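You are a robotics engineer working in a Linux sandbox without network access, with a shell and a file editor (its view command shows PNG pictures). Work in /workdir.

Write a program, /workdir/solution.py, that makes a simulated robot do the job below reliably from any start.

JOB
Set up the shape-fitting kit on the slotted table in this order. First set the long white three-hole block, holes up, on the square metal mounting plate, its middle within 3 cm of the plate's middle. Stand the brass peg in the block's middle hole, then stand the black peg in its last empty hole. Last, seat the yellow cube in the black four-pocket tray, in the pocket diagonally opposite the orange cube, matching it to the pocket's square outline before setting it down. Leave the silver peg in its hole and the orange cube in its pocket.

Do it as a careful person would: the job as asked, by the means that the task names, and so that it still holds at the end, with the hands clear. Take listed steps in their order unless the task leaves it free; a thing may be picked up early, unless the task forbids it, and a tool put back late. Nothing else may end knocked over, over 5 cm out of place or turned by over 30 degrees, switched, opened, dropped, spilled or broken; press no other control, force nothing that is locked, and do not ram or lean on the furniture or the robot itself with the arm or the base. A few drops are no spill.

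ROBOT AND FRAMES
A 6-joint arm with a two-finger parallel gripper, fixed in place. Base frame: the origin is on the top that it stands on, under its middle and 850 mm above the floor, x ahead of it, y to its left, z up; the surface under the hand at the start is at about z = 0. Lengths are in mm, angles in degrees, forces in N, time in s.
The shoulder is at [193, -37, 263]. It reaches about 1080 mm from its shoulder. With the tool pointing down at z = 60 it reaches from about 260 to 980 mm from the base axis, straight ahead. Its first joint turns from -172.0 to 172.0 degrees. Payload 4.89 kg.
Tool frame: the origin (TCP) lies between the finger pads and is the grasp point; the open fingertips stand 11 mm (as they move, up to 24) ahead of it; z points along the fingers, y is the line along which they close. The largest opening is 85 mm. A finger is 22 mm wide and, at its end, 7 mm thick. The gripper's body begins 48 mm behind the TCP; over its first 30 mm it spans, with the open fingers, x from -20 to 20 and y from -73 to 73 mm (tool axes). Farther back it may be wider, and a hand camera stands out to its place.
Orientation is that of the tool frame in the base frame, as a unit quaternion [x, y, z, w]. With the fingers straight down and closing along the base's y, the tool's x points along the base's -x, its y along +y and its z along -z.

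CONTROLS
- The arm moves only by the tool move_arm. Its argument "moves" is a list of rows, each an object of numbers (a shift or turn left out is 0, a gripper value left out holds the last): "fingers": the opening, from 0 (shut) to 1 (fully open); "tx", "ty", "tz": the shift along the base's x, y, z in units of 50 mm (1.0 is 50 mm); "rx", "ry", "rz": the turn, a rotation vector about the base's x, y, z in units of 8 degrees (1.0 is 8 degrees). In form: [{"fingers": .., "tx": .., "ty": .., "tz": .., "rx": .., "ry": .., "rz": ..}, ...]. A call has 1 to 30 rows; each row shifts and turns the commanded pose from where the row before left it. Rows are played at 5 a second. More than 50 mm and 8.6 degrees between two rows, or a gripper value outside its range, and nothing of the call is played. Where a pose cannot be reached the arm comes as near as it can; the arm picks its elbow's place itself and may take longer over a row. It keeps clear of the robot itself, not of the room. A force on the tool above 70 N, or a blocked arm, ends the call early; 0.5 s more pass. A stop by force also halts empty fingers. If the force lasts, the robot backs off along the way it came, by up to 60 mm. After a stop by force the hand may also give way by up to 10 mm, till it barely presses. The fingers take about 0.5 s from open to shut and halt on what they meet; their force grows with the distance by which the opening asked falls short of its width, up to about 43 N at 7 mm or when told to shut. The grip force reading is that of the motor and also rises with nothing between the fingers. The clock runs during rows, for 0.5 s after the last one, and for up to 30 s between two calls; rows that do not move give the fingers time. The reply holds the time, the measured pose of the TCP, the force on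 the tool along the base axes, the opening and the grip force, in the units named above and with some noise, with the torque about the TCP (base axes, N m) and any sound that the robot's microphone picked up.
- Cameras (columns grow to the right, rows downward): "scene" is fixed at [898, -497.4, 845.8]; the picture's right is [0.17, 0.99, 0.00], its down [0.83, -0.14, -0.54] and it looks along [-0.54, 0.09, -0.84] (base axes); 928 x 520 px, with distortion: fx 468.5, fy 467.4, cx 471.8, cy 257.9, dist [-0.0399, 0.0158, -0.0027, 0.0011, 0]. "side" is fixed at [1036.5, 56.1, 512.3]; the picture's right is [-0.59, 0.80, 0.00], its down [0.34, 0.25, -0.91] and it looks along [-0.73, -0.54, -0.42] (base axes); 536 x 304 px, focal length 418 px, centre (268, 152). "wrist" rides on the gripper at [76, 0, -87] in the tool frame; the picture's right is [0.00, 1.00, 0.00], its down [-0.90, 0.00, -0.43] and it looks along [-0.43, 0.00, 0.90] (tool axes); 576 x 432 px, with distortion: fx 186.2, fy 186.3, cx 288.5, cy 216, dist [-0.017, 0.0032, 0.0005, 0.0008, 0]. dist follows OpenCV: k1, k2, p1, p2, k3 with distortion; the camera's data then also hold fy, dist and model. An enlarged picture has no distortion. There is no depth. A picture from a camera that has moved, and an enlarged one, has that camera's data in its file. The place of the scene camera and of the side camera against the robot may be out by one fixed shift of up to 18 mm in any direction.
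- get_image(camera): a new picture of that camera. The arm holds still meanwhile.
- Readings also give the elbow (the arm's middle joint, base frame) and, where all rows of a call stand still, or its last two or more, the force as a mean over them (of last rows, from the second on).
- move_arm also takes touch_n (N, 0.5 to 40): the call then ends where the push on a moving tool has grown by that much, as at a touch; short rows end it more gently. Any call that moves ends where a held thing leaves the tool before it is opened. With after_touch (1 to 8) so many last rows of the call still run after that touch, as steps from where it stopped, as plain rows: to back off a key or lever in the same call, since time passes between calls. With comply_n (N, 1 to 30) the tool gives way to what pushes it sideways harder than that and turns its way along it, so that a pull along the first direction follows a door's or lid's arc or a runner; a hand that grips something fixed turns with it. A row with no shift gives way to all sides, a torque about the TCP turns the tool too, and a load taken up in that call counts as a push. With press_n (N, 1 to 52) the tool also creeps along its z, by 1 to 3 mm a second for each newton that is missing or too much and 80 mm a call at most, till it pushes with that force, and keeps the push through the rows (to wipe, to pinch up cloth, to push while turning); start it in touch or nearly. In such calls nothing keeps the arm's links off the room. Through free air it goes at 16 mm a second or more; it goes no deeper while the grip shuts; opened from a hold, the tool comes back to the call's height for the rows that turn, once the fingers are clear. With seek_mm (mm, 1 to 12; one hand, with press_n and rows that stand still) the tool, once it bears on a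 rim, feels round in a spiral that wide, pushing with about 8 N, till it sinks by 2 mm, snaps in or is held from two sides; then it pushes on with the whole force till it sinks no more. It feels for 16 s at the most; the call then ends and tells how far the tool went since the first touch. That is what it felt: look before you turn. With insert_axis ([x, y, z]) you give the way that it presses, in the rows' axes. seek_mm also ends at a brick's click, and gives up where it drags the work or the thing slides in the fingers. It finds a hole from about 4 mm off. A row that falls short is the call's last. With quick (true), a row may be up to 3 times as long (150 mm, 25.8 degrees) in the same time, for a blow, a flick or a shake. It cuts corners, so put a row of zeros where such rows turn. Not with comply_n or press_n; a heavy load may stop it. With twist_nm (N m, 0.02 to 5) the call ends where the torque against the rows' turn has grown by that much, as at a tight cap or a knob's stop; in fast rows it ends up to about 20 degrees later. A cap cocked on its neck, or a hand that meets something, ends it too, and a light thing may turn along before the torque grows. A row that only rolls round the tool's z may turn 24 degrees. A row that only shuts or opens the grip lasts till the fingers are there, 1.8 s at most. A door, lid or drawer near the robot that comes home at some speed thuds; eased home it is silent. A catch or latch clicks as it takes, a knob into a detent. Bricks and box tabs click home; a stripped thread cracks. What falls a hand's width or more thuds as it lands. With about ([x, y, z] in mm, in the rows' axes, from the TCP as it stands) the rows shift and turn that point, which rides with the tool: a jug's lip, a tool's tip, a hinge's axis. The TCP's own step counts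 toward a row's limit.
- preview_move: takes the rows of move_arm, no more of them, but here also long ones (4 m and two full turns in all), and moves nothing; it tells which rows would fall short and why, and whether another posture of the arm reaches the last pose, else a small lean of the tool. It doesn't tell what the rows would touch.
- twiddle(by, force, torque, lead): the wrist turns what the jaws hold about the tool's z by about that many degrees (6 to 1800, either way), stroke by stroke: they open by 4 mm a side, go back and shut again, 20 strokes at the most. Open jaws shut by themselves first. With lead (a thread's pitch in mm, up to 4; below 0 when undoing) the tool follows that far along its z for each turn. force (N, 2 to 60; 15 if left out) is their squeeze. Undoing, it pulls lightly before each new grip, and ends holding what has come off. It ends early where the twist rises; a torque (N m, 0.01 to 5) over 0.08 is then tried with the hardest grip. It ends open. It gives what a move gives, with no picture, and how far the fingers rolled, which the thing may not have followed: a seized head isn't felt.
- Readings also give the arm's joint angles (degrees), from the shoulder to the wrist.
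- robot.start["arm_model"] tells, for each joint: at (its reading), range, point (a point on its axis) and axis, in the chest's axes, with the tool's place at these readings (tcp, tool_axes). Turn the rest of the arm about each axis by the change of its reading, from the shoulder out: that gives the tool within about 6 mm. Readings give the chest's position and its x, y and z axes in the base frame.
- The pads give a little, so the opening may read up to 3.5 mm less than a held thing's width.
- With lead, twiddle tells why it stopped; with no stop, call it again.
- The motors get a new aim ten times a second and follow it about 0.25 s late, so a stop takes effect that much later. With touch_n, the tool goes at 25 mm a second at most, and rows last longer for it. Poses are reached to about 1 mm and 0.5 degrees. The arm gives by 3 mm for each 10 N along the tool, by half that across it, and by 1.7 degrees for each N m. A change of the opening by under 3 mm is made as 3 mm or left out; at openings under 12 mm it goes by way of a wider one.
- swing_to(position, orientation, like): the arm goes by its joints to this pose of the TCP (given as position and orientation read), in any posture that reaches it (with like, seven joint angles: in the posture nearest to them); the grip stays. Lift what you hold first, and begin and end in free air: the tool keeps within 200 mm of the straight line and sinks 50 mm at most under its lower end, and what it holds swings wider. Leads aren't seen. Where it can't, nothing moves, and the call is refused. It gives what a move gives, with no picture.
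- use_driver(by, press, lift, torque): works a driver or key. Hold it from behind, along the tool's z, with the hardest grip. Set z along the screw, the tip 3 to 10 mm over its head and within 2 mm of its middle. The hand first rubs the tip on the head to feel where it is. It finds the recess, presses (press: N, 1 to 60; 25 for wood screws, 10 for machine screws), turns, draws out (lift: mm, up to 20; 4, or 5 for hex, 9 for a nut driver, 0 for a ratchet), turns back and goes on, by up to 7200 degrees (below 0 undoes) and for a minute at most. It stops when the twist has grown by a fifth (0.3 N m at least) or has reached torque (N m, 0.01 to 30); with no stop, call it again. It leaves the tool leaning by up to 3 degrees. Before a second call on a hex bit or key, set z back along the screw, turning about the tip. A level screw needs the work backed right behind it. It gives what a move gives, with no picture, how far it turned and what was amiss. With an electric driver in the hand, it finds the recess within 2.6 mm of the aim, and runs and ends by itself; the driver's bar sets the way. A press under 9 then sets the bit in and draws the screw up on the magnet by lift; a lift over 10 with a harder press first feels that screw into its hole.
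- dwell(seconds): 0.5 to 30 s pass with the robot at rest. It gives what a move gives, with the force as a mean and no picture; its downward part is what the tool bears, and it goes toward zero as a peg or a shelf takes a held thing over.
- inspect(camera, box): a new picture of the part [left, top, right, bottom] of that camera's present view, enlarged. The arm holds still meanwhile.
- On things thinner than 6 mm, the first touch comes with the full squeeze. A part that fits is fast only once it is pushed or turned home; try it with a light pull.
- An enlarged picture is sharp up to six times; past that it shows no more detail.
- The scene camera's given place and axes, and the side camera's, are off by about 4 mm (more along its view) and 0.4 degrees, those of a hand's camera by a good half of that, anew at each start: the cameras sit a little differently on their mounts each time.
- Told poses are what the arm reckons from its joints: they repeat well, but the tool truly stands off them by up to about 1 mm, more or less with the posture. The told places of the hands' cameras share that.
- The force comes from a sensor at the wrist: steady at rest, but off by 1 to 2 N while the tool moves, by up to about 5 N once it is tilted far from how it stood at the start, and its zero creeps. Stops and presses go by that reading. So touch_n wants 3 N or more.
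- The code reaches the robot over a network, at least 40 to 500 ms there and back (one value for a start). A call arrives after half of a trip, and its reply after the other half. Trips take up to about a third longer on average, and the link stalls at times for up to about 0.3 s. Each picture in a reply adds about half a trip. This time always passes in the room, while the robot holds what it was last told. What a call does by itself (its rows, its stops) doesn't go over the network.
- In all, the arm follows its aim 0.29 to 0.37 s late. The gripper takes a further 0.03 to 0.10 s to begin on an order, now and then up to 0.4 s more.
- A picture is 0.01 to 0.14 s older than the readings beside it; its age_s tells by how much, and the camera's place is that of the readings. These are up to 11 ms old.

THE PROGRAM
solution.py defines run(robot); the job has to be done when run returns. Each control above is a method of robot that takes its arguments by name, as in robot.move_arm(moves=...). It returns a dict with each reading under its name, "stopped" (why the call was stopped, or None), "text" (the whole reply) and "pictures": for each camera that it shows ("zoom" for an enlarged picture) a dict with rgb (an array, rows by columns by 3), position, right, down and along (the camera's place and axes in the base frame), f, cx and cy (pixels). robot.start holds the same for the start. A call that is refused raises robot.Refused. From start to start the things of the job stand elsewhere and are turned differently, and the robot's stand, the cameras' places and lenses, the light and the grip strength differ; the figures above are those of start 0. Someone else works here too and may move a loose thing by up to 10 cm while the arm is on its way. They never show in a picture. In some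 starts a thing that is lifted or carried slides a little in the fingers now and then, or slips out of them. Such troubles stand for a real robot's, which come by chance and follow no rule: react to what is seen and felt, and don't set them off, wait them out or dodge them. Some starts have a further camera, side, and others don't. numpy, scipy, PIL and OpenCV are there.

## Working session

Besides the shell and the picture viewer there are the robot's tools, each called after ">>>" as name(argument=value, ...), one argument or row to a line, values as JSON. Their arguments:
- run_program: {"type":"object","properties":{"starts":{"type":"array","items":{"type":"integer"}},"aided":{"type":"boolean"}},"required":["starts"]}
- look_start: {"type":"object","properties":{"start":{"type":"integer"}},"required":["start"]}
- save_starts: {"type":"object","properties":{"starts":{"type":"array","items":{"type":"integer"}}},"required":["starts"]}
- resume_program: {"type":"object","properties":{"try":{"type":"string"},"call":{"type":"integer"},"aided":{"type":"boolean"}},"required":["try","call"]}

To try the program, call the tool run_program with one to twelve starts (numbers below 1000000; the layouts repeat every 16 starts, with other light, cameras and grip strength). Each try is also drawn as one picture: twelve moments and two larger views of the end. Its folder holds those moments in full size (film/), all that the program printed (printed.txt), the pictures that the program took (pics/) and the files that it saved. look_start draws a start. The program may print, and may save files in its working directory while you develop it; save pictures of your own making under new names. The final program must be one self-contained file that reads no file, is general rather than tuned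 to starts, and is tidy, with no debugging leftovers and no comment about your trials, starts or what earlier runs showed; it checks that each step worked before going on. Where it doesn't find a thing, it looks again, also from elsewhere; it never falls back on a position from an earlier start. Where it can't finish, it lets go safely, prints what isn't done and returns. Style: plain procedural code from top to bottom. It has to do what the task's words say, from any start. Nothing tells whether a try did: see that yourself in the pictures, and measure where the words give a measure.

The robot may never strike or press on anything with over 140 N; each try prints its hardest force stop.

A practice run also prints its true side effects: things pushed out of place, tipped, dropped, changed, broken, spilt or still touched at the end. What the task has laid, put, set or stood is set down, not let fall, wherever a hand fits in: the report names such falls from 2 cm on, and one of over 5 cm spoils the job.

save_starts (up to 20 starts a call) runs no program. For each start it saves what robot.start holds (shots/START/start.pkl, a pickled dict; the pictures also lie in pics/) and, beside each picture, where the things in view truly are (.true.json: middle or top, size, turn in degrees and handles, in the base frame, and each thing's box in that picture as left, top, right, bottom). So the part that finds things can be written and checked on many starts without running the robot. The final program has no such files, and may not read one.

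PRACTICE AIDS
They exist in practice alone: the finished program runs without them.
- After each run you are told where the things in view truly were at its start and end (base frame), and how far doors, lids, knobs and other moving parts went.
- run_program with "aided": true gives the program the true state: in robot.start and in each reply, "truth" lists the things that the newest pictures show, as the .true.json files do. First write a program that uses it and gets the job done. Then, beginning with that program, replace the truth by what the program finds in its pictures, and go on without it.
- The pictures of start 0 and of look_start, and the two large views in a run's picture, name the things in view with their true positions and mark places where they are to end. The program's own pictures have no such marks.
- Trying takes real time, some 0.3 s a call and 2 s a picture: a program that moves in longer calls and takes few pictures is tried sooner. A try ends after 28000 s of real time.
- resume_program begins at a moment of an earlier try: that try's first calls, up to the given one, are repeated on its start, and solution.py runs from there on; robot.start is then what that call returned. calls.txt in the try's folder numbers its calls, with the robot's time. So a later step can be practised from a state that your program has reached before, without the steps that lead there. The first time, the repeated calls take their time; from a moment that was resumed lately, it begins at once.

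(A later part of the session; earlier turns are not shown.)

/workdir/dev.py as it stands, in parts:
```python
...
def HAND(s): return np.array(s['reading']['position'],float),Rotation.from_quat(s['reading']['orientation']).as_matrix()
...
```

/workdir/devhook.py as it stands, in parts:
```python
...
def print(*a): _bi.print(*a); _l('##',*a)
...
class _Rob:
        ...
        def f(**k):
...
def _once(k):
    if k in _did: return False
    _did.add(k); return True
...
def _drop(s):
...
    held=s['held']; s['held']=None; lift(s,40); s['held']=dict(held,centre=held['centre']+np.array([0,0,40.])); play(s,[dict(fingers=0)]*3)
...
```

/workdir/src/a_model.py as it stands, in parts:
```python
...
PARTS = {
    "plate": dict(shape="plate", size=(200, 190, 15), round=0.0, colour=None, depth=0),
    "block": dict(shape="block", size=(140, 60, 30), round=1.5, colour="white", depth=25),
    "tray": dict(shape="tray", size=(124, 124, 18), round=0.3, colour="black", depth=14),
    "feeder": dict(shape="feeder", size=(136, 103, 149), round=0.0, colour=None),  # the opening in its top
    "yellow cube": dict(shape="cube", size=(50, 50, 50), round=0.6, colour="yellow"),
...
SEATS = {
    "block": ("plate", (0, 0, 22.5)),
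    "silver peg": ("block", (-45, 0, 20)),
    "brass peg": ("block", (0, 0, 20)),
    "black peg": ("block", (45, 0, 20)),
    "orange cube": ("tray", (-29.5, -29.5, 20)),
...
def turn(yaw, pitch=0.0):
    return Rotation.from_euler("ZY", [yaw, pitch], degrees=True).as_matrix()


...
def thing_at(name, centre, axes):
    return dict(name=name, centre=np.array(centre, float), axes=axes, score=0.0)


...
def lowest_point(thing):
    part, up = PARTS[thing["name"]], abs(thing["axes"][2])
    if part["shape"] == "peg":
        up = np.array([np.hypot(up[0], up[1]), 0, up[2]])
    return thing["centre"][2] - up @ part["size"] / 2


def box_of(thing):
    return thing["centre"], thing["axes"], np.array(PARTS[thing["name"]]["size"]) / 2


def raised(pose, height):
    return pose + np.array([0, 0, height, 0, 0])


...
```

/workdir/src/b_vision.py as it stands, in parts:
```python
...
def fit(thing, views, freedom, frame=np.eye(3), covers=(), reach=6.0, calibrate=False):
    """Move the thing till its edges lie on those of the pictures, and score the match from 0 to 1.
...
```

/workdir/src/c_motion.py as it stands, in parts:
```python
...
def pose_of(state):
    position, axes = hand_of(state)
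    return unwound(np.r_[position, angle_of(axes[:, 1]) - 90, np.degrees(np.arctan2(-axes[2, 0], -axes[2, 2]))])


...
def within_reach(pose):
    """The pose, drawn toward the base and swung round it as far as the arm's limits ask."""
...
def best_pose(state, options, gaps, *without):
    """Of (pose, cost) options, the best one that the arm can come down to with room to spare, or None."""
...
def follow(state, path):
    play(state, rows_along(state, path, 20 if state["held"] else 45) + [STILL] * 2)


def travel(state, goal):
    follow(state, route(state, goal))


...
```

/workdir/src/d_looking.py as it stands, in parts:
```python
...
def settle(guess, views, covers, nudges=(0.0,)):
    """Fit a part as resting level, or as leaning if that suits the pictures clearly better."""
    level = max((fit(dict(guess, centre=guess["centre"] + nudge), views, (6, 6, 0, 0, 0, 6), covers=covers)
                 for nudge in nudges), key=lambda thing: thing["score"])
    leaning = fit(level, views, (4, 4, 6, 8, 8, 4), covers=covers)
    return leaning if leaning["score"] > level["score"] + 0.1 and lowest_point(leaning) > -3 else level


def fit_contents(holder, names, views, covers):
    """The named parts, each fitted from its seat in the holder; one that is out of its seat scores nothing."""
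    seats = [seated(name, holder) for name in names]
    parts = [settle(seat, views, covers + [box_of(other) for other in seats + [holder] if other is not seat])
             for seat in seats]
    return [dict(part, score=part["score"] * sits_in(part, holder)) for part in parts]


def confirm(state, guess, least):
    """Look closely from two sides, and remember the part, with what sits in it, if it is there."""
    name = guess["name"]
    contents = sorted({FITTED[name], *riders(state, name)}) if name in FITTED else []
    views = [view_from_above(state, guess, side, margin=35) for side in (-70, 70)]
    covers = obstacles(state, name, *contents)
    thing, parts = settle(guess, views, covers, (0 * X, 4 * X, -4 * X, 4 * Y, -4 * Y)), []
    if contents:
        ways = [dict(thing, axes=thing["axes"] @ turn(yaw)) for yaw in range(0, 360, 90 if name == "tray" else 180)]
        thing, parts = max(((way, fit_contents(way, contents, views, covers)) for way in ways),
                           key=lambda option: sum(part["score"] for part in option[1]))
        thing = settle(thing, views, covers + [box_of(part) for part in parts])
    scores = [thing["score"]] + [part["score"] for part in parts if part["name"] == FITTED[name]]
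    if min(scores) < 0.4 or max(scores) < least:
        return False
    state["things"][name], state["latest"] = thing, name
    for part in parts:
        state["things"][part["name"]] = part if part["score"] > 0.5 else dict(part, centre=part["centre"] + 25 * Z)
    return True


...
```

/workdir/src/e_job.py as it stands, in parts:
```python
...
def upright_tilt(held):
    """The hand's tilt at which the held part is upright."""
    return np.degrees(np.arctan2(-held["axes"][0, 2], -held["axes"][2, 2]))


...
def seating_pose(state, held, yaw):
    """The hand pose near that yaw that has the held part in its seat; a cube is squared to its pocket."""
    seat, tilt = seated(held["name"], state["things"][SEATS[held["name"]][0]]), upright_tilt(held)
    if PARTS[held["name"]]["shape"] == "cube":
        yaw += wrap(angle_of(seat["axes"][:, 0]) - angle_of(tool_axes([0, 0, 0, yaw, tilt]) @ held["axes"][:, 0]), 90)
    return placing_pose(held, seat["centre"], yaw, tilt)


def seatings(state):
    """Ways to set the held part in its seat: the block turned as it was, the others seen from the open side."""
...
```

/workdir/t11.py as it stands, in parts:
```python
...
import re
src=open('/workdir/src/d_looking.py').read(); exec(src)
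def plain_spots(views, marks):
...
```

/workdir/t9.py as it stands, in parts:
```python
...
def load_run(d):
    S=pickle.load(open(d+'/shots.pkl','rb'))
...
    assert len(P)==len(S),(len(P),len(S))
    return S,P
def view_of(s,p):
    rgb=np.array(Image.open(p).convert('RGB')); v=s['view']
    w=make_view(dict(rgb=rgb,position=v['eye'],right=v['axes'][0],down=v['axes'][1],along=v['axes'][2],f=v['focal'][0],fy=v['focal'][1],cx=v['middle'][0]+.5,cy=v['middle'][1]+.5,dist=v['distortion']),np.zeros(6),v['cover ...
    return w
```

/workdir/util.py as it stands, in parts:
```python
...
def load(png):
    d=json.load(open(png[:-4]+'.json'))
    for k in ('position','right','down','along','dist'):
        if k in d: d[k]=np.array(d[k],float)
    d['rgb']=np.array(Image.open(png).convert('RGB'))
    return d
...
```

```bash
cd /workdir && cat src/e_job.py; cat devhook.py; cat build.sh; cat show.sh; cat t9.py
```

```text
# ---------------------------------------------------------------- picking up

def grasp_pose(point, yaw, tilt, width):
    """The hand pose with the pads over the point and the fingers' lowest corner at its height."""
    sine, cosine = np.sin(np.radians(tilt)), np.cos(np.radians(tilt))
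    return np.r_[point - 11 * sine * heading(yaw) + (finger_tip(width) * cosine + 11 * abs(sine)) * Z, yaw, tilt]


def grasps(thing):
    """Ways to take the part, each with its cost."""
    centre, axes, half = box_of(thing)
    shape, foot, yaw = PARTS[thing["name"]]["shape"], centre - half[2] * Z, angle_of(axes[:, 0])
    if shape == "block":
        ways = [(foot + along * axes[:, 0] + low * Z, yaw + flip, tilt, abs(along + 6) / 5 + low / 3)
                for along in range(-18, 54, 6) for low in (5, 11, 18) for flip in (0, 180) for tilt in (0, -15, 15)]
    elif shape == "cube":
        ways = [(foot + 21 * Z, yaw + flip, tilt, 0) for flip in range(0, 360, 90) for tilt in range(-45, 46, 5)]
    elif abs(axes[2, 2]) > 0.95:
        ways = [(foot + 30 * Z, yaw, tilt, 0) for yaw in range(0, 360, 15) for tilt in (0, -10, 10, -20, 20, -35, 35)]
    else:
        # A lying peg is taken slantwise by one end, so that a turn of the hand stands it up.
        # Where there is no room for that, it is taken by its middle, to be laid down elsewhere.
        ways = []
        for end in (axes[:, 2], -axes[:, 2]):
            ways.append((centre + 12 * end - 7.5 * Z, angle_of(end), -np.degrees(np.arccos(end[2])) / 2, 0))
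            ways += [(centre + along * end - 7.5 * Z, angle_of(end), tilt, 30 + abs(along) / 5)
                     for along in (0, -15, 15) for tilt in (0, -20, 20)]
    return [(grasp_pose(point, yaw, tilt, 2 * half[1]), cost + abs(tilt) / 5 + max(tilt, 0) / 10)
            for point, yaw, tilt, cost in ways]


def look_again(state, name):
    """Fit the part in one more picture, and give how far it is from where it was thought to be."""
    before = state["things"][name]
    thing = fit(before, [take_view(state, [before])], (5, 5, 0, 0, 0, 5), covers=obstacles(state, name))
    if thing["score"] < 0.45:
        raise RuntimeError(f"the {name} is not where it was")
    remember(state, thing)
    return thing["centre"] - before["centre"], Rotation.from_matrix(thing["axes"] @ before["axes"].T).as_rotvec()[2]


def take_hold(state, name, options, width):
    """Come down on the part in the best of these ways, and shut the fingers on it. Tell whether there was room."""
    for opening in (min(width + 25, 76), width + 12):
        grasp = best_pose(state, options, (opening, width), name)
        if grasp is not None:
            break
    else:
        return False
    travel(state, raised(grasp, HOVER))
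    set_gap(state, opening)
    follow(state, [raised(grasp, HOVER)])
    shift, spin = look_again(state, name)
    grasp = grasp + np.r_[shift, np.degrees(spin), 0]
    follow(state, [raised(grasp, HOVER)])
    lower(state, pose_of(state)[2] - grasp[2], 5)
    if np.linalg.norm(pose_of(state)[:3] - grasp[:3]) > 4:
        state["doubtful"] += gripper_boxes(grasp[:3], tool_axes(grasp), opening)[:2]
        raise RuntimeError(f"the hand did not get down to the {name}")
    if np.linalg.norm(look_again(state, name)[0]) > 4:
        raise RuntimeError(f"the {name} has moved")
    set_gap(state, 0)
    if abs(state["reading"]["finger_gap"] - width) > 4.5:
        set_gap(state, opening)
        raise RuntimeError(f"the fingers did not close on the {name}")
    return True


def draw_clear(state, name):
    """Take a peg that lies along something by its two ends, and slide it out into the open."""
    peg, boxes = state["things"][name], obstacles(state, name)
    across = unit(np.cross(peg["axes"][:, 2], Z))
    out = max((across, -across), key=lambda way: sum(min(box_distance(peg["centre"] + 25 * way, box), 40)
                                                     for box in boxes))
    options = [(grasp_pose(peg["centre"] + 5 * out - 7 * Z, angle_of(out) + flip, tilt, 60), abs(tilt) / 5)
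               for flip in (0, 180) for tilt in (0, -20, 20, -35, 35)]
    if abs(peg["axes"][2, 2]) > 0.3 or not take_hold(state, name, options, 60):
        return False
    play(state, rows_along(state, [pose_of(state) + np.r_[25 * out + Z, 0, 0]], 3) + [STILL], touch_n=6)
    set_gap(state, 76)
    lift(state, HOVER)
    remember(state, dict(peg, centre=peg["centre"] + 25 * out))
    return True


def squared(held):
    """The part as the closed pads leave it: midway between them and flat on them, a peg's top toward the hand."""
    axes = held["axes"]
    up = unit(axes[:, 2] * (1, 0, 1)) * (1 if axes[2, 2] < 0 else -1)
    across = Y * (-1 if axes[1, 1] < 0 else 1)
    return thing_at(held["name"], held["centre"] * (1, 0, 1), np.array([np.cross(across, up), across, up]).T)


def pick(state, name):
    """Lift the part and see how it sits in the fingers; where they have no room, make some instead."""
    state["done"].discard(name)
    if take_hold(state, name, grasps(state["things"][name]), PARTS[name]["size"][1]):
        state["held"] = squared(in_tool_frame(state, state["things"][name]))
        lift(state, 45)
        measure_grip(state, take_view(state, [held_thing(state)]))
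    elif PARTS[name]["shape"] != "peg" or not draw_clear(state, name):
        raise LookupError(f"no way was found to take hold of the {name}")


# ---------------------------------------------------------------- setting down

def upright_tilt(held):
    """The hand's tilt at which the held part is upright."""
    return np.degrees(np.arctan2(-held["axes"][0, 2], -held["axes"][2, 2]))


def placing_pose(held, centre, yaw, tilt):
    return np.r_[centre - tool_axes([0, 0, 0, yaw, tilt]) @ held["centre"], yaw, tilt]


def seating_pose(state, held, yaw):
    """The hand pose near that yaw that has the held part in its seat; a cube is squared to its pocket."""
    seat, tilt = seated(held["name"], state["things"][SEATS[held["name"]][0]]), upright_tilt(held)
    if PARTS[held["name"]]["shape"] == "cube":
        yaw += wrap(angle_of(seat["axes"][:, 0]) - angle_of(tool_axes([0, 0, 0, yaw, tilt]) @ held["axes"][:, 0]), 90)
    return placing_pose(held, seat["centre"], yaw, tilt)


def seatings(state):
    """Ways to set the held part in its seat: the block turned as it was, the others seen from the open side."""
    held = state["held"]
    holder = state["things"][SEATS[held["name"]][0]]
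    if held["name"] == "block":
        wanted = angle_of(state["things"]["block"]["axes"][:, 1] * held["axes"][1, 1]) - 90
        return [(seating_pose(state, held, wanted + off), abs(off) / 5) for off in range(-180, 180, 12)]
    wanted = angle_of(holder["axes"][:, 0]) + 180
    costs = {off: abs(wrap(off, 180)) / 10 + abs(off) / 90 for off in range(-180, 180, 15)}
    if holder["name"] == "tray":
        costs = {0: 0, 90: 0, 180: 5, 270: 5}
    return [(seating_pose(state, held, wanted + off), cost) for off, cost in costs.items()]


def release(state):
    """Open the fingers a little, note where the part was left, and lift the hand off it."""
    thing = held_thing(state)
    state["held"] = None
    remember(state, thing)
    set_gap(state, 2 * box_of(thing)[2][1] + 14)
    lift(state, HOVER)


def set_aside(state):
    """Put the held part on bare table near where it was taken from: upright if the hand can tilt so far."""
    held, spots, here = state["held"], state["spots"], pose_of(state)
    half, tilt = box_of(held)[2], upright_tilt(held)
    height, tilt = (half[2], tilt) if abs(tilt) < 56 else (half[0], tilt - 90 * np.sign(tilt))
    free = np.min([box_distance(spots, box) for box in obstacles(state) + state["doubtful"]], axis=0) - half[0]
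    awkward = np.maximum(abs(np.hypot(*(spots - SHOULDER)[:, :2].T) - 600) - 200, 0)
    away = np.hypot(*(spots - state["things"][held["name"]]["centre"])[:, :2].T)
    costs = np.maximum(80 - free, 0) / 3 + awkward / 5 + away / 10
    options = [(placing_pose(held, spots[k] + height * Z, yaw, tilt), costs[k] + abs(wrap(yaw - here[3])) / 30)
               for k in np.argsort(costs)[:150:10] if free[k] > 15 for yaw in range(0, 360, 20)]
    goal = best_pose(state, options, (2 * half[1] + 14,))
    if goal is None:
        raise LookupError(f"no place was found to put the {held['name']} down")
    spot = goal[:3] + tool_axes(goal) @ held["centre"]
    travel(state, goal)
    held = measure_grip(state, take_view(state, [held_thing(state)]))
    goal = placing_pose(held, spot, goal[3], upright_tilt(held) if height == half[2] else goal[4])
    follow(state, [np.r_[goal[:2], pose_of(state)[2], goal[3:]]])
    if not lower(state, pose_of(state)[2] - goal[2] + 8) or pose_of(state)[2] > goal[2] + 8:
        state["doubtful"].append((spot * (1, 1, 0), np.eye(3), half))
        lift(state, 30)
        raise RuntimeError(f"the {held['name']} did not come to rest on the table")
    release(state)
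    state["things"][held["name"]]["centre"][2] = height


def line_up(state, goal, least):
    """Fit the held part and its holder in one picture, and give the seating pose that they call for."""
    name = state["held"]["name"]
    holder = state["things"][SEATS[name][0]]
    view = take_view(state, [held_thing(state), seated(name, holder) if name == "block" else holder])
    held = measure_grip(state, view)
    if holder["name"] in FITTED:
        view["covers"][-1] = box_of(held_thing(state))
        holder = fit(holder, [view], (4, 4, 0, 0, 0, 3), covers=obstacles(state, holder["name"]), reach=4)
        if holder["score"] < least:
            return None
        remember(state, holder)
    return seating_pose(state, held, goal[3])


def come_over_seat(state):
    """Carry the part to above its seat. Gives the seating pose, or None if the grip or the holder do not allow it."""
    width = PARTS[state["held"]["name"]]["size"][1]
    goal = best_pose(state, seatings(state) if abs(upright_tilt(state["held"])) < 28 else [], (width, width + 14))
    if goal is None:
        return None
    travel(state, goal)
    return line_up(state, goal, 0.6)


def insert(state, goal):
    """Line the part up just over its seat and lower it, feeling for the way in if it catches. Tell if it went in."""
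    name = state["held"]["name"]
    depth = PARTS[SEATS[name][0]]["depth"]
    for attempt in range(3):
        follow(state, [np.r_[goal[:2], max(pose_of(state)[2], goal[2] + depth + 14), goal[3:]]])
        for gap in (14, 10, 7, 5):
            follow(state, [raised(goal, depth + gap)])
            goal = line_up(state, goal, 0.3)
            if goal is None:
                return False
            off = goal - pose_of(state)
            if not depth or (np.hypot(*off[:2]) < 0.55 and abs(off[3:]).max() < 0.9):
                break
        touched = lower(state, pose_of(state)[2] - goal[2] + 8)
        short = pose_of(state)[2] - goal[2]
        if touched and depth and short > 3 and (attempt or short < depth - 5):
            play(state, [STILL] * 5, press_n=8, seek_mm=4, insert_axis=[0, 0, -1])
            short = pose_of(state)[2] - goal[2]
        if touched and short < max(depth - 6, 10 * (not depth)):
            release(state)
            thing, seat = state["things"][name], seated(name, state["things"][SEATS[name][0]])
            remember(state, seat if depth else dict(seat, axes=turn(angle_of(thing["axes"][:, 0]))))
            return True
        lift(state, max(depth + 14 - short, 5))
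    return False


# ---------------------------------------------------------------- the job

def undone(state):
    """The steps to do: a part counts once the hand has set it down and it has been seen in its seat."""
    return [name for name in STEPS if name not in state["done"] or not in_seat(state, name)]


def carry_out(state, name):
    """One go at a step: find the part and its holder, take the part, seat it, and look at the result."""
    holder = SEATS[name][0]
    if not state["held"]:
        if holder in FITTED and state["latest"] != holder:
            locate(state, holder)
        locate(state, name)
        if undone(state)[0] == name:
            pick(state, name)
    if not state["held"]:
        return
    goal = come_over_seat(state)
    if goal is None or not insert(state, goal):
        set_aside(state)
        print(f"The {name} was put down, to be taken afresh.")
        return
    locate(state, holder if holder in FITTED else name)
    state["done"].add(name)
    print(f"The {name} is {'in place' if in_seat(state, name) else 'not in place yet'}.")


def clear_away(state):
    """Put down whatever is still held, and take the hand up and away from the things."""
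    try:
        if state["held"]:
            set_aside(state)
    except (RuntimeError, LookupError, state["robot"].Refused):
        if state["held"] and lower(state, pose_of(state)[2]):
            release(state)
    follow(state, [within_reach(np.r_[pose_of(state)[:2], 300, pose_of(state)[3:]])])


def run(robot):
    state = dict(robot=robot, reading=robot.start, correction=np.zeros(6), things={}, clutter=[SLAB], doubtful=[],
                 tallest=150.0, spots=None, held=None, latest=None, done=set(), surveys=0)
    position, axes = hand_of(state)
    lens = make_view(robot.start["pictures"]["wrist"], np.zeros(6), [])
    state["lens"] = dict(lens, eye=(lens["eye"] - position) @ axes, axes=lens["axes"] @ axes)
    misses, checked = 0, False
    for _ in range(60):
        try:
            if not state["things"]:
                take_stock(state)
            if undone(state):
                carry_out(state, state["held"]["name"] if state["held"] else undone(state)[0])
            if not undone(state):
                locate(state, "block")
                checked = not undone(state)
            misses = 0
        except (RuntimeError, LookupError, robot.Refused) as trouble:
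            print(f"Trouble: {trouble}.")
            misses += isinstance(trouble, LookupError)
        if checked or misses == 3:
            break
    try:
        clear_away(state)
    except (RuntimeError, robot.Refused) as trouble:
        print(f"Trouble: {trouble}.")
    print("The kit is set up." if checked else f"Not done: {', '.join(undone(state)) or 'the last check'}.")


# ======== dev hook (not part of the final program)
import pickle as _pk, time as _tm, traceback as _tb, builtins as _bi
_TN={'plate':'mounting plate','block':'peg block','tray':'cube pallet','black peg':'plastic peg','silver peg':'aluminium peg','feeder':'screw feeder'}
_T={}; _log=open('log.txt','w'); _S={}; _shots=[]
def _l(*a): _bi.print('%5.0f'%_S.get('clock',0),*a,file=_log,flush=True)
def print(*a): _bi.print(*a); _l('##',*a)
np.set_printoptions(precision=1,suppress=True,linewidth=200)
class _Rob:
    def __init__(s,r): s.r=r; s.start=r.start; s.Refused=r.Refused; s.upd(r.start)
    def upd(s,x):
        _S['clock']=x.get('clock',_S.get('clock',0))
        for t in x.get('truth',[]):
            if 'centre' in t or 'top' in t: _T[t['name']]=dict(t,c=np.array(t.get('centre',t.get('top')),float))
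    def __getattr__(s,n):
        def f(**k):
            x=getattr(s.r,n)(**k); s.upd(x)
            if n=='preview_move' and 'fall short' in x['text']: _l('   preview',x['text'][:200].replace('\n',' '))
            if n=='move_arm':
                if x['stopped']: _l('   stop',x['position'],x['ft_force'],x['stopped'][:70])
                elif 'seek_mm' not in k:
                    want=np.array(_S.get('pos',s.start['position']))+50*np.array([[r.get(q,0) for q in('tx','ty','tz')] for r in k['moves']]).sum(0)
                    if np.linalg.norm(want-x['position'])>3: _l('   SHORT',want,x['position'],x['text'][:300].replace('\n',' '))
                if x.get('heard'): _l('   heard',x['heard'])
            if 'position' in x: _S['pos']=x['position']
            if n in('inspect','get_image'): _S['n']=_S.get('n',0)+1
            return x
        return f
def _err(t):
    g=_T.get(_TN.get(t['name'],t['name']))
    return '%s %s y%.0f up%.2f s%.2f'%(t['name'],t['centre'],angle_of(t['axes'][:,0]),t['axes'][2,2],t['score'])+(' ERR %s tilt%s'%(t['centre']-g['c'],g.get('tilt')) if g else '')
def _wrap(name,after):
    f=globals()[name]
    def g(*a,**k):
        r=f(*a,**k)
        try: after(r,*a,**k)
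        except Exception: _l(_tb.format_exc())
        return r
    globals()[name]=g
_wrap('calibrate',lambda r,*a:_l('calib',_err(r),r['correction'][:3],np.degrees(r['correction'][3:])*10))
_wrap('search',lambda r,n,v,m,sp,floor=0,lying=False,*a,**k:r and _l('  search',floor,lying,_err(r[0]),['%.2f'%t['merit'] for t in r[:6 if 'spare' in n else 3]]))
_wrap('settle',lambda r,*a:_S.setdefault('settle',[]).append(r))
def _conf(r,s,g,least):
    L=_S.pop('settle'); _l('confirm #%d'%_S['n'],r,_err(L[-1]),' '.join('%s%.2f'%(t['name'][:2],t['score']) for t in L[:-1]))
_wrap('confirm',_conf)
_wrap('best_pose',lambda r,s,o,*a:_l(' pose',r,None if r is None else room(r,hand_points(*a[0]),obstacles(s,*a[1:]))[:-1].min().round(1)))
_wrap('look_again',lambda r,s,n:_l(' again #%d'%_S['n'],_err(s['things'][n])))
_wrap('route',lambda r,s,g:s['held'] and _l(' route z%.0f'%min(p[2] for p in r)))
_wrap('fit',lambda r,*a,**k:_S.setdefault('fits',[]).append(r))
def _grip(r,s,v):
    p,a=hand_of(s); t=thing_at(r['name'],p+a@r['centre'],a@r['axes']); t['score']=match_score(t,[dict(v,covers=v['covers'][:-1])])
    _l(' grip #%d'%_S['n'],r['centre'],'tilt %.1f'%upright_tilt(r),_err(t),'F',s['reading']['grip_force'])
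_wrap('measure_grip',_grip)
_wrap('line_up',lambda r,s,*a:_l(' line',None if r is None else r-pose_of(s),_err(_S['fits'][-1])))
_wrap('lower',lambda r,s,*a:_l(' lower',r,pose_of(s),s['reading']['ft_force']))
_wrap('take_view',lambda r,s,*a,**k:_shots.append(dict(n=_S['n'],truth=dict(_T),things=dict(s['things']),held=s['held'],reading={q:s['reading'][q] for q in('position','orientation','finger_gap')},view=dict({q:r[q] for q in r if q not in('image','colours')}))))
_run=run
def run(robot):
    t=_tm.time(); c=_tm.process_time()
    try: _run(_Rob(robot))
    except BaseException: _l(_tb.format_exc()); raise
    finally: _l('real %.0f cpu %.0f'%(_tm.time()-t,_tm.process_time()-c)); _pk.dump(_shots,open('shots.pkl','wb'))

# ---- practice scenarios, by start number // 1000 (aided practice only)
import os as _os, re as _re
_start=int((_re.findall(r'start(\d+)',_os.getcwd()) or [0])[0]); _sc=_start//1000; _rng=np.random.default_rng(_start); _did=set()
def _once(k):
    if k in _did: return False
    _did.add(k); return True
def _fool(s,n):
    t=s['things'][n]; d=_rng.uniform(15,100)*heading(_rng.uniform(0,360)); _l('@@ belief moved',n,d)
    remember(s,dict(t,centre=t['centre']+d,axes=turn(_rng.uniform(-20,20))@t['axes']))
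def _drop(s):
    _l('@@ drop at',pose_of(s)); s['robot'].move_arm(moves=[dict(fingers=min(1,(s['reading']['finger_gap']+10)/85))]*5)
    held=s['held']; s['held']=None; lift(s,40); s['held']=dict(held,centre=held['centre']+np.array([0,0,40.])); play(s,[dict(fingers=0)]*3)
_pick,_cos=pick,come_over_seat
def pick(s,n):
    if _sc==1 and _once('p'+n): _fool(s,n)
    if _sc==3 and 'peg' in n and _once('p'+n):
        t=s['things'][n]; o=[(grasp_pose(t['centre']+12*Z,y,-45,20),0) for y in range(0,360,15)]
        take_hold(s,n,o,20); s['held']=squared(in_tool_frame(s,s['things'][n])); lift(s,45); measure_grip(s,take_view(s,[held_thing(s)]))
        H=s['things']['plate' if n=='brass peg' else 'block']; h=box_of(H)[2]; o=[]
        for k,sg in [(1,1),(1,-1)]+[(0,1),(0,-1)]*(n=='brass peg'):
            c=H['centre']+H['axes'][:,k]*sg*(h[k]+12.5)+(h[2]+14)*Z+(30*H['axes'][:,0] if n=='black peg' else 0)
            o+=[(placing_pose(s['held'],c,angle_of(H['axes'][:,1-k])+f,45),0) for f in(0,180)]
        o=[q for q,_ in o if reachable(q)]; g=unwound(max(o,key=lambda q:room(q,hand_points(20,30),obstacles(s)).min()-abs(posture(q)['roll'])/1000)); _l('@@ lay',g,room(g,hand_points(20,30),obstacles(s)).min())
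        travel(s,g); follow(s,[raised(g,20),g]); _drop(s)
    _pick(s,n)
def come_over_seat(s):
    n=s['held']['name']
    if _sc==1 and n in('brass peg','yellow cube') and _once('c'+n): _fool(s,SEATS[n][0])
    if _sc==2 and _once('c'+n):
        g=seating_pose(s,s['held'],pose_of(s)[3]) if abs(upright_tilt(s['held']))<28 else pose_of(s); g=g+np.r_[_rng.uniform(0,90 if n!='block' else 130)*heading(_rng.uniform(0,360)),0,0]
        travel(s,within_reach(g)); _drop(s)
    return _cos(s)
#!/bin/bash
cd /workdir; cat src/*.py > solution.py; [ "$1" = final ] || cat devhook.py >> solution.py; python -m pyflakes solution.py 2>/dev/null; python -c "import ast;ast.parse(open('solution.py').read())"; wc -l solution.py
#!/bin/bash
# brief log of troubles
for d in "$@"; do echo "== $d $(tail -1 $d/log.txt)"; grep -E "SHORT|preview|Trouble|Traceback|Error|False [a-z]+ [a-z]* ?\[.*ERR.* s|heard|Not done|not in place|pose None|line None|@@" $d/log.txt | grep -v "search 0 False" | cut -c1-${W:-170}; done
import sys,glob,json,pickle,numpy as np,cv2
from PIL import Image
exec(open('/workdir/dev.py').read())
def load_run(d):
    S=pickle.load(open(d+'/shots.pkl','rb'))
    P=sorted(f for f in glob.glob(d+'/pics/*.png') if not f.split('/')[-1].startswith('000_')); P.sort(key=lambda f:int(f.split('/')[-1].split('_')[0]))
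    assert len(P)==len(S),(len(P),len(S))
    return S,P
def view_of(s,p):
    rgb=np.array(Image.open(p).convert('RGB')); v=s['view']
    w=make_view(dict(rgb=rgb,position=v['eye'],right=v['axes'][0],down=v['axes'][1],along=v['axes'][2],f=v['focal'][0],fy=v['focal'][1],cx=v['middle'][0]+.5,cy=v['middle'][1]+.5,dist=v['distortion']),np.zeros(6),v['covers'])
    return w
```

```bash
cd /workdir && cat dev.py | head -60; grep -n "cube" runs/011_start2004/log.txt | cut -c1-220 | head -90
```

```text
import pickle, glob, time, numpy as np, cv2
from PIL import Image
exec(open('/workdir/src/a_model.py').read()); exec(open('/workdir/src/b_vision.py').read())
TN={'plate':'mounting plate','block':'peg block','tray':'cube pallet','black peg':'plastic peg','silver peg':'aluminium peg','feeder':'screw feeder'}
def truth(T,n):
    t=T.get(TN.get(n,n))
    if t is None: return None
    c=t['c'].copy()
    if n=='plate': c[2]-=7.5
    return thing_at(n,c,turn(t['yaw']))
def HAND(s): return np.array(s['reading']['position'],float),Rotation.from_quat(s['reading']['orientation']).as_matrix()
def V(s,corr=np.zeros(6)): return make_view(s['cam'],corr,gripper_boxes(*HAND(s),s['reading']['finger_gap'])[:-1])
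def calib(views,t):
    best=None
    for back,a in [(b,a) for b in (0,-7,7) for a in (0,90)]:
        c0=np.r_[0,0,back,0,0,0.]
        f=fit(dict(t,axes=t["axes"]@turn(a)),[shifted_view(v,c0) for v in views],(8,8,0,0,0,5),reach=8,calibrate=True); f['correction']=f['correction']+c0
        if best is None or f['score']>best['score']: best=f
    return best
def draw(view,things,covers=()):
    im=np.clip(255*(view['image']/255)**.8,0,255).astype(np.uint8).copy()
    for t in things:
        p,a,e,px,f=match_edges(view,t,1.0,list(covers))
        for q,ok in zip(project(view,p),f&(abs(e)<np.maximum(.7,px))): cv2.circle(im,(int(round(q[0])),int(round(q[1]))),1,(0,255,0) if ok else (255,0,0),-1)
    return im
def sheet(ims,out,cols=3,size=(576,432)):
    ims=[cv2.resize(i,size) for i in ims]; ims+=[0*ims[0]]*(-len(ims)%cols)
    Image.fromarray(np.vstack([np.hstack(ims[i:i+cols]) for i in range(0,len(ims),cols)])).save(out)
6:  106   search 0 False yellow cube [  76.5 -714.6   25. ] y23 up1.00 s0.85 ERR [-0.5 -0.6  0. ] tilt0 ['1.37', '0.48', '0.38']
9:  106   search 0 False spare cube [ -73.5 -277.5   25. ] y66 up1.00 s0.94 ['1.23', '1.16', '0.64', '0.60', '0.56', '0.48']
88:  422 confirm #75 True yellow cube [  76.6 -714.8   25. ] y23 up1.00 s0.96 ERR [-0.4 -0.8  0. ] tilt0 
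90:  428  again #76 yellow cube [  76.5 -715.    25. ] y23 up1.00 s1.00 ERR [-0.5 -1.   0. ] tilt0
92:  434  again #77 yellow cube [  76.6 -715.4   25. ] y23 up1.00 s0.99 ERR [-0.4 -1.4  0. ] tilt0
93:  438  grip #78 [ 0.1 -0.8 17.1] tilt -0.9 yellow cube [  75.5 -715.    68.8] y-66 up1.00 s1.00 ERR [-0.5 -1.  -0.2] tilt0 F 43.9
96:  451 ## Trouble: the yellow cube slipped out of the fingers.
98:  464 confirm #82 False yellow cube [ 327.7 -521.    37.2] y-83 up0.90 s0.30 ERR [-0.3 -6.   0.2] tilt90 
99:  474   search 0.0 False yellow cube [ 116.4 -579.5   25. ] y84 up1.00 s0.00 ERR [-211.6  -64.5  -12. ] tilt90 ['0.17', '0.16', '0.13']
100:  474   search 15.000000000004599 False yellow cube [ 459.2 -276.5   40. ] y0 up1.00 s0.00 ERR [131.2 238.5   3. ] tilt90 ['0.21', '0.16', '0.15']
101:  474   search 17.999999999997943 False yellow cube [ 317.5 -517.1   43. ] y5 up1.00 s0.28 ERR [-10.5  -2.1   6. ] tilt90 ['0.78', '0.54', '0.28']
102:  474   search 3.999999999997943 False yellow cube [ 297.4 -516.    29. ] y-2 up1.00 s0.14 ERR [-30.6  -1.   -8. ] tilt90 ['0.20', '0.09', '0.09']
103:  474   search 20.000000000063707 False yellow cube [ 407.8 -296.3   45. ] y3 up1.00 s0.00 ERR [ 79.8 218.7   8. ] tilt90 ['0.15', '0.13', '0.12']
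104:  474   search 45.00000000006371 False yellow cube [ 382.1 -247.8   70. ] y82 up1.00 s0.00 ERR [ 54.1 267.2  33. ] tilt90 ['0.15', '0.09', '0.09']
105:  482 confirm #88 False yellow cube [ 315.1 -515.1   43. ] y-1 up1.00 s0.34 ERR [-12.9  -0.1   6. ] tilt90 
106:  488 confirm #90 False yellow cube [ 337.4 -515.1   43.9] y1 up0.99 s0.39 ERR [ 9.4 -0.1  6.9] tilt90 
107:  571   search 0.0 False yellow cube [-102.1 -798.7   25. ] y1 up1.00 s0.00 ERR [-430.1 -283.7  -12. ] tilt90 ['0.25', '0.23', '0.23']
108:  571   search 15.000000000004599 False yellow cube [ 351.6 -151.5   40. ] y6 up1.00 s0.00 ERR [ 23.6 363.5   3. ] tilt90 ['0.11', '0.11', '0.10']
109:  571   search 17.999999999997943 False yellow cube [ 317.9 -515.3   43. ] y1 up1.00 s0.42 ERR [-10.1  -0.3   6. ] tilt90 ['0.92', '0.62', '0.40']
110:  571   search 3.999999999997943 False yellow cube [ 325.3 -481.4   29. ] y73 up1.00 s0.07 ERR [-2.7 33.6 -8. ] tilt90 ['0.14', '0.13', '0.08']
111:  571   search 20.000000000063707 False yellow cube [ 350.7 -141.8   45. ] y-0 up1.00 s0.00 ERR [ 22.7 373.2   8. ] tilt90 ['0.11', '0.10', '0.09']
112:  571   search 45.00000000006371 False yellow cube [ 336.6 -200.4   70. ] y81 up1.00 s0.03 ERR [  8.6 314.6  33. ] tilt90 ['0.18', '0.15', '0.12']
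113:  588 confirm #120 True yellow cube [ 328.2 -515.9   37.7] y1 up0.91 s0.98 ERR [ 0.2 -0.9  0.7] tilt90 
115:  594  again #121 yellow cube [ 328.  -516.    37.7] y1 up0.91 s0.99 ERR [-0.  -1.   0.7] tilt90
117:  600  again #122 yellow cube [ 328.3 -515.8   37.7] y1 up0.91 s0.97 ERR [ 0.3 -0.8  0.7] tilt90
119:  604 ## Trouble: the fingers did not close on the yellow cube.
122:  617 confirm #126 True yellow cube [ 327.2 -517.2   36.8] y-1 up0.93 s0.99 ERR [ 0.2 -0.2  0.8] tilt90 
124:  623  again #127 yellow cube [ 327.1 -517.1   36.8] y-0 up0.93 s0.97 ERR [ 0.1 -0.1  0.8] tilt90
126:  629  again #128 yellow cube [ 327.3 -517.8   36.8] y-0 up0.93 s0.83 ERR [ 0.3 -0.8  0.8] tilt90
128:  633 ## Trouble: the fingers did not close on the yellow cube.
131:  646 confirm #132 True yellow cube [ 323.2 -518.3   35.7] y-1 up0.95 s0.98 ERR [ 0.2 -1.3  0.7] tilt90 
133:  653  again #133 yellow cube [ 323.  -518.1   35.7] y-1 up0.95 s0.98 ERR [ 0.  -1.1  0.7] tilt90
135:  658  again #134 yellow cube [ 323.3 -518.6   35.7] y-1 up0.95 s0.88 ERR [ 0.3 -1.6  0.7] tilt90
136:  663 ## Trouble: the fingers did not close on the yellow cube.
139:  676 confirm #138 True yellow cube [ 323.  -517.6   35.7] y-2 up0.95 s0.98 ERR [ 0.  -0.6  0.7] tilt90 
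141:  683  again #139 yellow cube [ 323.1 -517.7   35.7] y-2 up0.95 s0.98 ERR [ 0.1 -0.7  0.7] tilt90
143:  689  again #140 yellow cube [ 323.1 -517.7   35.7] y-2 up0.95 s0.96 ERR [ 0.1 -0.7  0.7] tilt90
144:  693 ## Trouble: the fingers did not close on the yellow cube.
146:  707 confirm #144 True yellow cube [ 323.7 -518.5   35.7] y-2 up0.95 s0.98 ERR [-0.3 -0.5  0.7] tilt90 
148:  713  again #145 yellow cube [ 323.9 -518.6   35.7] y-2 up0.95 s0.97 ERR [-0.1 -0.6  0.7] tilt90
150:  719  again #146 yellow cube [ 323.8 -518.9   35.7] y-2 up0.95 s0.86 ERR [-0.2 -0.9  0.7] tilt90
151:  723 ## Trouble: the fingers did not close on the yellow cube.
154:  737 confirm #150 True yellow cube [ 323.7 -518.3   35.7] y-2 up0.95 s0.98 ERR [-0.3 -1.3  0.7] tilt90 
156:  743  again #151 yellow cube [ 323.9 -518.2   35.7] y-2 up0.95 s0.99 ERR [-0.1 -1.2  0.7] tilt90
158:  749  again #152 yellow cube [ 323.8 -518.2   35.7] y-2 up0.95 s0.96 ERR [-0.2 -1.2  0.7] tilt90
159:  753 ## Trouble: the fingers did not close on the yellow cube.
162:  767 confirm #156 True yellow cube [ 324.8 -518.8   35.7] y-2 up0.95 s0.99 ERR [-0.2 -0.8  0.7] tilt90 
164:  773  again #157 yellow cube [ 324.8 -518.7   35.7] y-2 up0.95 s0.98 ERR [-0.2 -0.7  0.7] tilt90
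166:  779  again #158 yellow cube [ 325.  -519.4   35.7] y-2 up0.95 s0.83 ERR [-0.  -1.4  0.7] tilt90
167:  783 ## Trouble: the fingers did not close on the yellow cube.
169:  797 confirm #162 True yellow cube [ 325.1 -517.7   35.7] y-1 up0.95 s0.87 ERR [ 0.1 -0.7  0.7] tilt90 
171:  803  again #163 yellow cube [ 325.4 -517.7   35.7] y-1 up0.95 s0.99 ERR [ 0.4 -0.7  0.7] tilt90
173:  809  again #164 yellow cube [ 325.3 -517.7   35.7] y-1 up0.95 s0.92 ERR [ 0.3 -0.7  0.7] tilt90
174:  813 ## Trouble: the fingers did not close on the yellow cube.
177:  827 confirm #168 True yellow cube [ 326.3 -517.7   35.7] y-1 up0.95 s0.98 ERR [ 0.3 -0.7  0.7] tilt90 
179:  833  again #169 yellow cube [ 326.  -517.7   35.7] y-1 up0.95 s0.97 ERR [ 0.  -0.7  0.7] tilt90
181:  839  again #170 yellow cube [ 326.1 -517.3   35.7] y-2 up0.95 s0.97 ERR [ 0.1 -0.3  0.7] tilt90
182:  842  grip #171 [ 1.5  0.1 18.2] tilt -0.7 yellow cube [ 326.4 -515.9   79.2] y-92 up1.00 s0.63 ERR [-0.6  0.1  4.2] tilt90 F 43.2
185:  846  grip #172 [ 1.1  0.  19.9] tilt -0.6 yellow cube [ 388.  -520.6   88.2] y-91 up1.00 s0.63 ERR [-1.   0.4  2.2] tilt89 F 42.6
187:  849  grip #173 [ 1.2  0.1 20.4] tilt -0.7 yellow cube [ 389.2 -519.9   56.8] y-92 up1.00 s0.56 ERR [-0.8  0.1  1.8] tilt89 F 43.1
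191:  857  grip #174 [ 3.9 -1.  24.7] tilt 7.9 yellow cube [ 388.  -516.8   53.5] y-91 up0.99 s0.61 ERR [-2.   3.2 -2.5] tilt89 F 42.6
193:  859  grip #175 [ 0.4 -1.4 22.5] tilt -0.1 yellow cube [ 388.4 -523.2   54.9] y-91 up0.99 s0.58 ERR [-2.6 -1.2 -0.1] tilt98 F 42.8
195:  862  grip #176 [ 3.  -1.1 24.8] tilt 6.6 yellow cube [ 389.3 -517.9   47.8] y-91 up0.99 s0.65 ERR [-2.7  2.1 -2.2] tilt90 F 42.8
197:  864  grip #177 [ 6.5 -1.1 24.9] tilt 11.0 yellow cube [ 389.3 -516.9   47.4] y-91 up1.00 s0.62 ERR [-1.7  5.1 -3.6] tilt96 F 43.1
203:  884 ## The yellow cube is not in place yet.
204:  890 confirm #181 False yellow cube [ 385.2 -516.8   60.8] y-1 up0.95 s0.31 ERR [-2.8  1.2 24.8] tilt108 
205:  900   search 0.0 False yellow cube [ 468.5 -311.3   25. ] y-0 up1.00 s0.00 ERR [ 80.5 206.7 -11. ] tilt108 ['0.16', '0.15', '0.15']
206:  900   search 15.000000000004599 False yellow cube [ 466.7 -274.7   40. ] y-0 up1.00 s0.00 ERR [ 78.7 243.3   4. ] tilt108 ['0.21', '0.20', '0.18']
207:  900   search 18.000000000000583 False yellow cube [ 388.2 -512.5   43. ] y-1 up1.00 s0.39 ERR [0.2 5.5 7. ] tilt108 ['0.89', '0.43', '0.40']
208:  900   search 4.000000000000583 False yellow cube [ 418.1 -513.5   29. ] y89 up1.00 s0.25 ERR [30.1  4.5 -7. ] tilt108 ['0.34', '0.18', '0.09']
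209:  900   search 20.000000000063707 False yellow cube [ 415.9 -296.2   45. ] y-1 up1.00 s0.00 ERR [ 27.9 221.8   9. ] tilt108 ['0.16', '0.13', '0.11']
210:  900   search 45.00000000006371 False yellow cube [ 389.7 -254.5   70. ] y83 up1.00 s0.00 ERR [  1.7 263.5  34. ] tilt108 ['0.14', '0.11', '0.08']
211:  908 confirm #187 False yellow cube [ 391. -510.   43.] y-2 up1.00 s0.44 ERR [3. 8. 7.] tilt108 
212:  913 confirm #189 False yellow cube [ 401.1 -509.8   43. ] y89 up1.00 s0.39 ERR [13.1  8.2  7. ] tilt108 
213:  919 confirm #191 False yellow cube [ 390.3 -524.6   32. ] y1 up1.00 s0.40 ERR [ 2.3 -6.6 -4. ] tilt108 
214:  924 confirm #193 False yellow cube [ 412.1 -512.5   29. ] y88 up1.00 s0.17 ERR [24.1  5.5 -7. ] tilt108 
215:  988   search 0.0 False yellow cube [-109.8 -795.    25. ] y1 up1.00 s0.00 ERR [-497.8 -277.   -11. ] tilt108 ['0.25', '0.23', '0.23']
216:  988   search 15.000000000004599 False yellow cube [ 242.2 -108.6   40. ] y88 up1.00 s0.00 ERR [-145.8  409.4    4. ] tilt108 ['0.12', '0.12', '0.11']
217:  988   search 18.000000000000583 False yellow cube [ 387.8 -511.2   43. ] y1 up1.00 s0.35 ERR [-0.2  6.8  7. ] tilt108 ['0.81', '0.38', '0.25']
218:  988   search 4.000000000000583 False yellow cube [ 388.  -483.9   29. ] y1 up1.00 s0.13 ERR [-0.  34.1 -7. ] tilt108 ['0.23', '0.11', '0.10']
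219:  988   search 20.000000000063707 False yellow cube [ 363.3 -143.    45. ] y1 up1.00 s0.00 ERR [-24.7 375.    9. ] tilt108 ['0.10', '0.10', '0.09']
220:  988   search 45.00000000006371 False yellow cube [ 315.5 -201.6   70. ] y78 up1.00 s0.02 ERR [-72.5 316.4  34. ] tilt108 ['0.19', '0.17', '0.11']
221: 1004 confirm #215 False yellow cube [ 391. -510.   43.] y-2 up1.00 s0.43 ERR [3. 8. 7.] tilt108 
222: 1009 confirm #217 False yellow cube [ 369.4 -513.8   43. ] y14 up1.00 s0.16 ERR [-18.6   4.2   7. ] tilt108 
223: 1009 ## Trouble: the yellow cube was not found.
224: 1014 confirm #219 False yellow cube [ 383.6 -516.9   60.8] y1 up0.95 s0.32 ERR [-4.4  1.1 24.8] tilt108 
225: 1024   search 0.0 False yellow cube [ 619.9 -670.3   25. ] y-0 up1.00 s0.00 ERR [ 231.9 -152.3  -11. ] tilt108 ['0.16', '0.15', '0.15']
226: 1024   search 15.000000000004599 False yellow cube [ 466.7 -273.8   40. ] y-2 up1.00 s0.00 ERR [ 78.7 244.2   4. ] tilt108 ['0.21', '0.20', '0.17']
227: 1024   search 18.000000000000583 False yellow cube [ 388.2 -512.6   43. ] y-0 up1.00 s0.39 ERR [0.2 5.4 7. ] tilt108 ['0.89', '0.42', '0.41']
228: 1024   search 4.000000000000583 False yellow cube [ 418.7 -513.5   29. ] y89 up1.00 s0.24 ERR [30.7  4.5 -7. ] tilt108 ['0.33', '0.20', '0.09']
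```

```bash
cd /workdir && cat > t20.py <<'E'
exec(open('/workdir/t9.py').read())
np.set_printoptions(precision=2,suppress=True,linewidth=200)
S,P=load_run('runs/011_start2004')
for n in (78,171,172,173,174):
    s=S[n-1]; v=view_of(s,P[n-1]); v=dict(v,covers=v['covers'][:-1])
    p,a=HAND(s); h=s['held']; t=thing_at('yellow cube',p+a@h['centre'],a@h['axes'])
    best=max((fit(dict(t,centre=t['centre']+dz*Z,axes=Rotation.from_rotvec(np.radians(r)*a[:,0]).as_matrix()@t['axes']),[v],(3,3,4,5,5,3),reach=4) for r in(-12,-6,0,6,12) for dz in(-5,0,5)),key=lambda f:f['score'])
    print(n,s['reading']['finger_gap'],best['score'],(best['centre']-p)@a,np.degrees(Rotation.from_matrix(a.T@best['axes']@h['axes'].T).as_rotvec()))
E
OMP_NUM_THREADS=1 python t20.py
for n in "peg block\|block" "brass peg" "black peg" "yellow cube"; do echo $n; grep -h " grip #" runs/00[789]*/log.txt runs/01[01]*/log.txt | grep "tilt [-0-9.]* \($n\)" | sed 's/.* s\([01]\.[0-9]\).*/\1/' | sort | uniq -c | tr '\n' ' '; echo; done
```

```text
78 50.1 1.0 [ 0.1  -0.79 17.04] [ 0.07 -0.8  -0.25]
171 52.4 1.0 [ 0.26  0.8  21.59] [-7.2  -0.92 -0.29]
172 52.4 0.9903846153846154 [ 0.26  0.92 21.91] [-7.1   0.36 -0.64]
173 52.4 0.9904761904761905 [ 0.66  0.84 21.57] [-6.85  0.31 -0.57]
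174 52.4 1.0 [ 0.43  0.81 21.99] [-6.76  0.49 -0.82]
peg block\|block
     15 0.6      22 0.7      29 0.8      39 0.9 
brass peg
      4 0.7      45 0.8      78 0.9      15 1.0 
black peg
     22 0.8     110 0.9       7 1.0 
yellow cube
      2 0.5       5 0.6      91 0.9      21 1.0 
```

```bash
cd /workdir && python - <<'E'
import re
p='src/d_looking.py'; s=open(p).read()
s=s.replace('''def fit_contents(holder''','''def tipped(thing):
    """Guesses for a part that lies askew on something: tipped over each of its top's edges and corners."""
    centre, axes, half = box_of(thing)
    guesses = []
    for way in (heading(angle) for angle in range(0, 360, 45)):
        pivot = centre + axes @ (half * (np.round(way) + Z))
        swing = Rotation.from_rotvec(axes @ np.cross(way, Z) * 9 / (half @ abs(np.round(way)))).as_matrix()
        guesses += [thing_at(thing["name"], pivot + swing @ (centre - pivot) + up * Z, swing @ axes) for up in (0, 12)]
    return guesses


def fit_contents(holder''')
s=s.replace('''4 * Y, -4 * Y)), []
''','''4 * Y, -4 * Y)), []
    if thing["score"] < least and name in ("block", "yellow cube"):
        fits = [fit(tip, views, (6, 6, 6, 8, 8, 5), covers=covers) for tip in tipped(thing)]
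        thing = max([thing] + [tip for tip in fits if lowest_point(tip) > -3], key=lambda found: found["score"])
''')
open(p,'w').write(s)
E
cat > t21.py <<'E'
exec(open('/workdir/t9.py').read()); exec(open('/workdir/src/c_motion.py').read()); exec(open('/workdir/src/d_looking.py').read())
np.set_printoptions(precision=1,suppress=True,linewidth=200)
S,P=load_run('runs/011_start2004')
for n,c,y in ((82,(327.7,-525,25),-83),(88,(317.5,-517.1,43),5),(90,(337.4,-515,43),1),(187,(388.2,-512.5,43),-1),(189,(401,-510,43),89),(191,(390,-524,29),1),(193,(412,-512,29),88),(181,(388,-517,29),0)):
    V_=[view_of(S[k],P[k]) for k in(n-2,n-1)]; s=S[n-1]
    cov=[box_of(t) for k,t in s['things'].items() if k!='yellow cube']
    t0=time.time()
    thing=settle(thing_at('yellow cube',c,turn(y)),V_,cov,(0 * X, 4 * X, -4 * X, 4 * Y, -4 * Y))
    fits=[fit(tip, V_, (6, 6, 6, 8, 8, 5), covers=cov) for tip in tipped(thing)]
    b=max(fits,key=lambda f:f['score'])
    print(n,round(thing['score'],2),round(b['score'],2),b['centre']-s['truth']['yellow cube']['c'],b['axes'][:,2]*10,lowest_point(b).round(1),sum(f['score']>.8 for f in fits),round(time.time()-t0,1))
E
OMP_NUM_THREADS=1 python t21.py; grep -n "fingers" runs/011_start2004/calls.txt | sed -n 40,50p | cut -c1-200
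```

```text
82 0.98 0.99 [ 0.2 -0.9  0.4] [-4.2 -0.1  9.1] 4.1 10 1.0
88 0.33 0.99 [ 0.1 -1.   0.3] [-4.2 -0.1  9.1] 4.1 3 1.0
90 0.29 0.46 [9.3 3.7 4.3] [ 1.1 -1.2  9.9] 10.8 0 1.1
187 0.44 0.99 [ 0.2 -1.3 -0.2] [-0.2  3.1  9.5] 4.0 4 1.0
189 0.42 0.53 [ 2.6 -1.4 -1.2] [1.2 3.1 9.4] 0.5 0 1.0
191 0.32 0.41 [  0.7   2.5 -15.6] [ 0.5 -5.9  8.1] -16.0 0 1.0
193 0.41 0.53 [ 10.4   8.7 -13.7] [ 1.1 -1.3  9.9] -8.2 0 1.0
181 0.4 0.95 [ 0.2 -1.3  0. ] [-0.1  3.1  9.5] 4.3 6 1.0
```

```bash
cd /workdir && cat > t22.py <<'E'
import pickle,glob,numpy as np,collections
G=collections.defaultdict(list)
for f in sorted(glob.glob('runs/00[789]*/shots.pkl')+glob.glob('runs/01[01]*/shots.pkl')):
    for s in pickle.load(open(f,'rb')):
        if s['held']: G[s['held']['name']].append(s['reading']['finger_gap'])
for k,v in G.items(): print(k,len(v),np.percentile(v,[0,5,50,90,95,99,100]).round(1))
E
python t22.py; sed -n 1,5p runs/011_start2004/calls.txt | cut -c1-200; ls runs/011_start2004
```

```text
block 105 [59.8 59.9 60.  60.1 60.2 60.2 60.8]
brass peg 154 [19.4 19.5 19.6 19.9 20.  20.1 20.1]
black peg 139 [19.5 19.5 19.9 20.  20.  20.2 20.2]
yellow cube 135 [49.9 49.9 50.  50.1 50.9 52.4 52.4]
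1 6.1 s move_arm
2 6.2 s get_image
3 9.1 s move_arm
4 9.2 s get_image
5 11.8 s move_arm
calls.txt
film
film.png
log.txt
pics
printed.txt
shots.pkl
solution.py
```

```bash
cd /workdir && python - <<'E'
p='src/e_job.py'; s=open(p).read()
def rep(a,b):
    global s
    assert s.count(a)==1,(a,s.count(a)); s=s.replace(a,b)
rep('''        ways = [(foot + 21 * Z, yaw + flip, tilt, 0) for flip in range(0, 360, 90) for tilt in range(-45, 46, 5)]
''','''        ways = [(foot + 21 * Z, yaw + flip, tilt, 60 * abs(heading(yaw + flip + 90) @ axes[:, 2]))
                for flip in range(0, 360, 90) for tilt in range(-45, 46, 5)]
''')
rep('''    if abs(state["reading"]["finger_gap"] - width) > 4.5:
''','''    if not -4.5 < state["reading"]["finger_gap"] - width < 10:
''')
rep('''def placing_pose(held''','''def skew(state):
    """By how much the fingers stand wider than the held part, as they do when they have it by its edges."""
    return max(state["reading"]["finger_gap"] - PARTS[state["held"]["name"]]["size"][1], 0)


def placing_pose(held''')
rep('''or pose_of(state)[2] > goal[2] + 8:''','''or pose_of(state)[2] > goal[2] + 8 + 1.5 * skew(state):''')
rep('''    goal = best_pose(state, seatings(state) if abs(upright_tilt(state["held"])) < 28 else [], (width, width + 14))
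    if goal is None:
        return None
''','''    if abs(upright_tilt(state["held"])) > 28 or skew(state) > 1.2:
        return None
    goal = best_pose(state, seatings(state), (width, width + 14))
    if goal is None:
        return None
''')
open(p,'w').write(s)
E
cat >> devhook.py <<'E'
_cos2=come_over_seat
def come_over_seat(s):
    n=s['held']['name']
    if _sc==4 and n in('yellow cube','block') and _once('c'+n):
        g=seating_pose(s,s['held'],pose_of(s)[3]); H=s['things'][SEATS[n][0]]
        if n=='block': g=g+np.r_[H['axes'][:,_rng.integers(2)]*_rng.choice([-1,1])*_rng.uniform(85,115),0,0]
        else:
            g=best_pose(s,seatings(s),(50,64)); o=[(-_rng.uniform(8,20),0),(0,_rng.uniform(8,20)),(-50,0),(-_rng.uniform(8,16),-_rng.uniform(8,16)),(10,10),(-59,12)][_start%6]
            g=g+np.r_[H['axes']@np.r_[o,0],0,0]
        travel(s,within_reach(g))
        if n!='block': follow(s,[raised(g,30)])
        _drop(s)
    return _cos2(s)
E
./build.sh; awk 'length>120' src/*.py
```

```text
1249 solution.py
```

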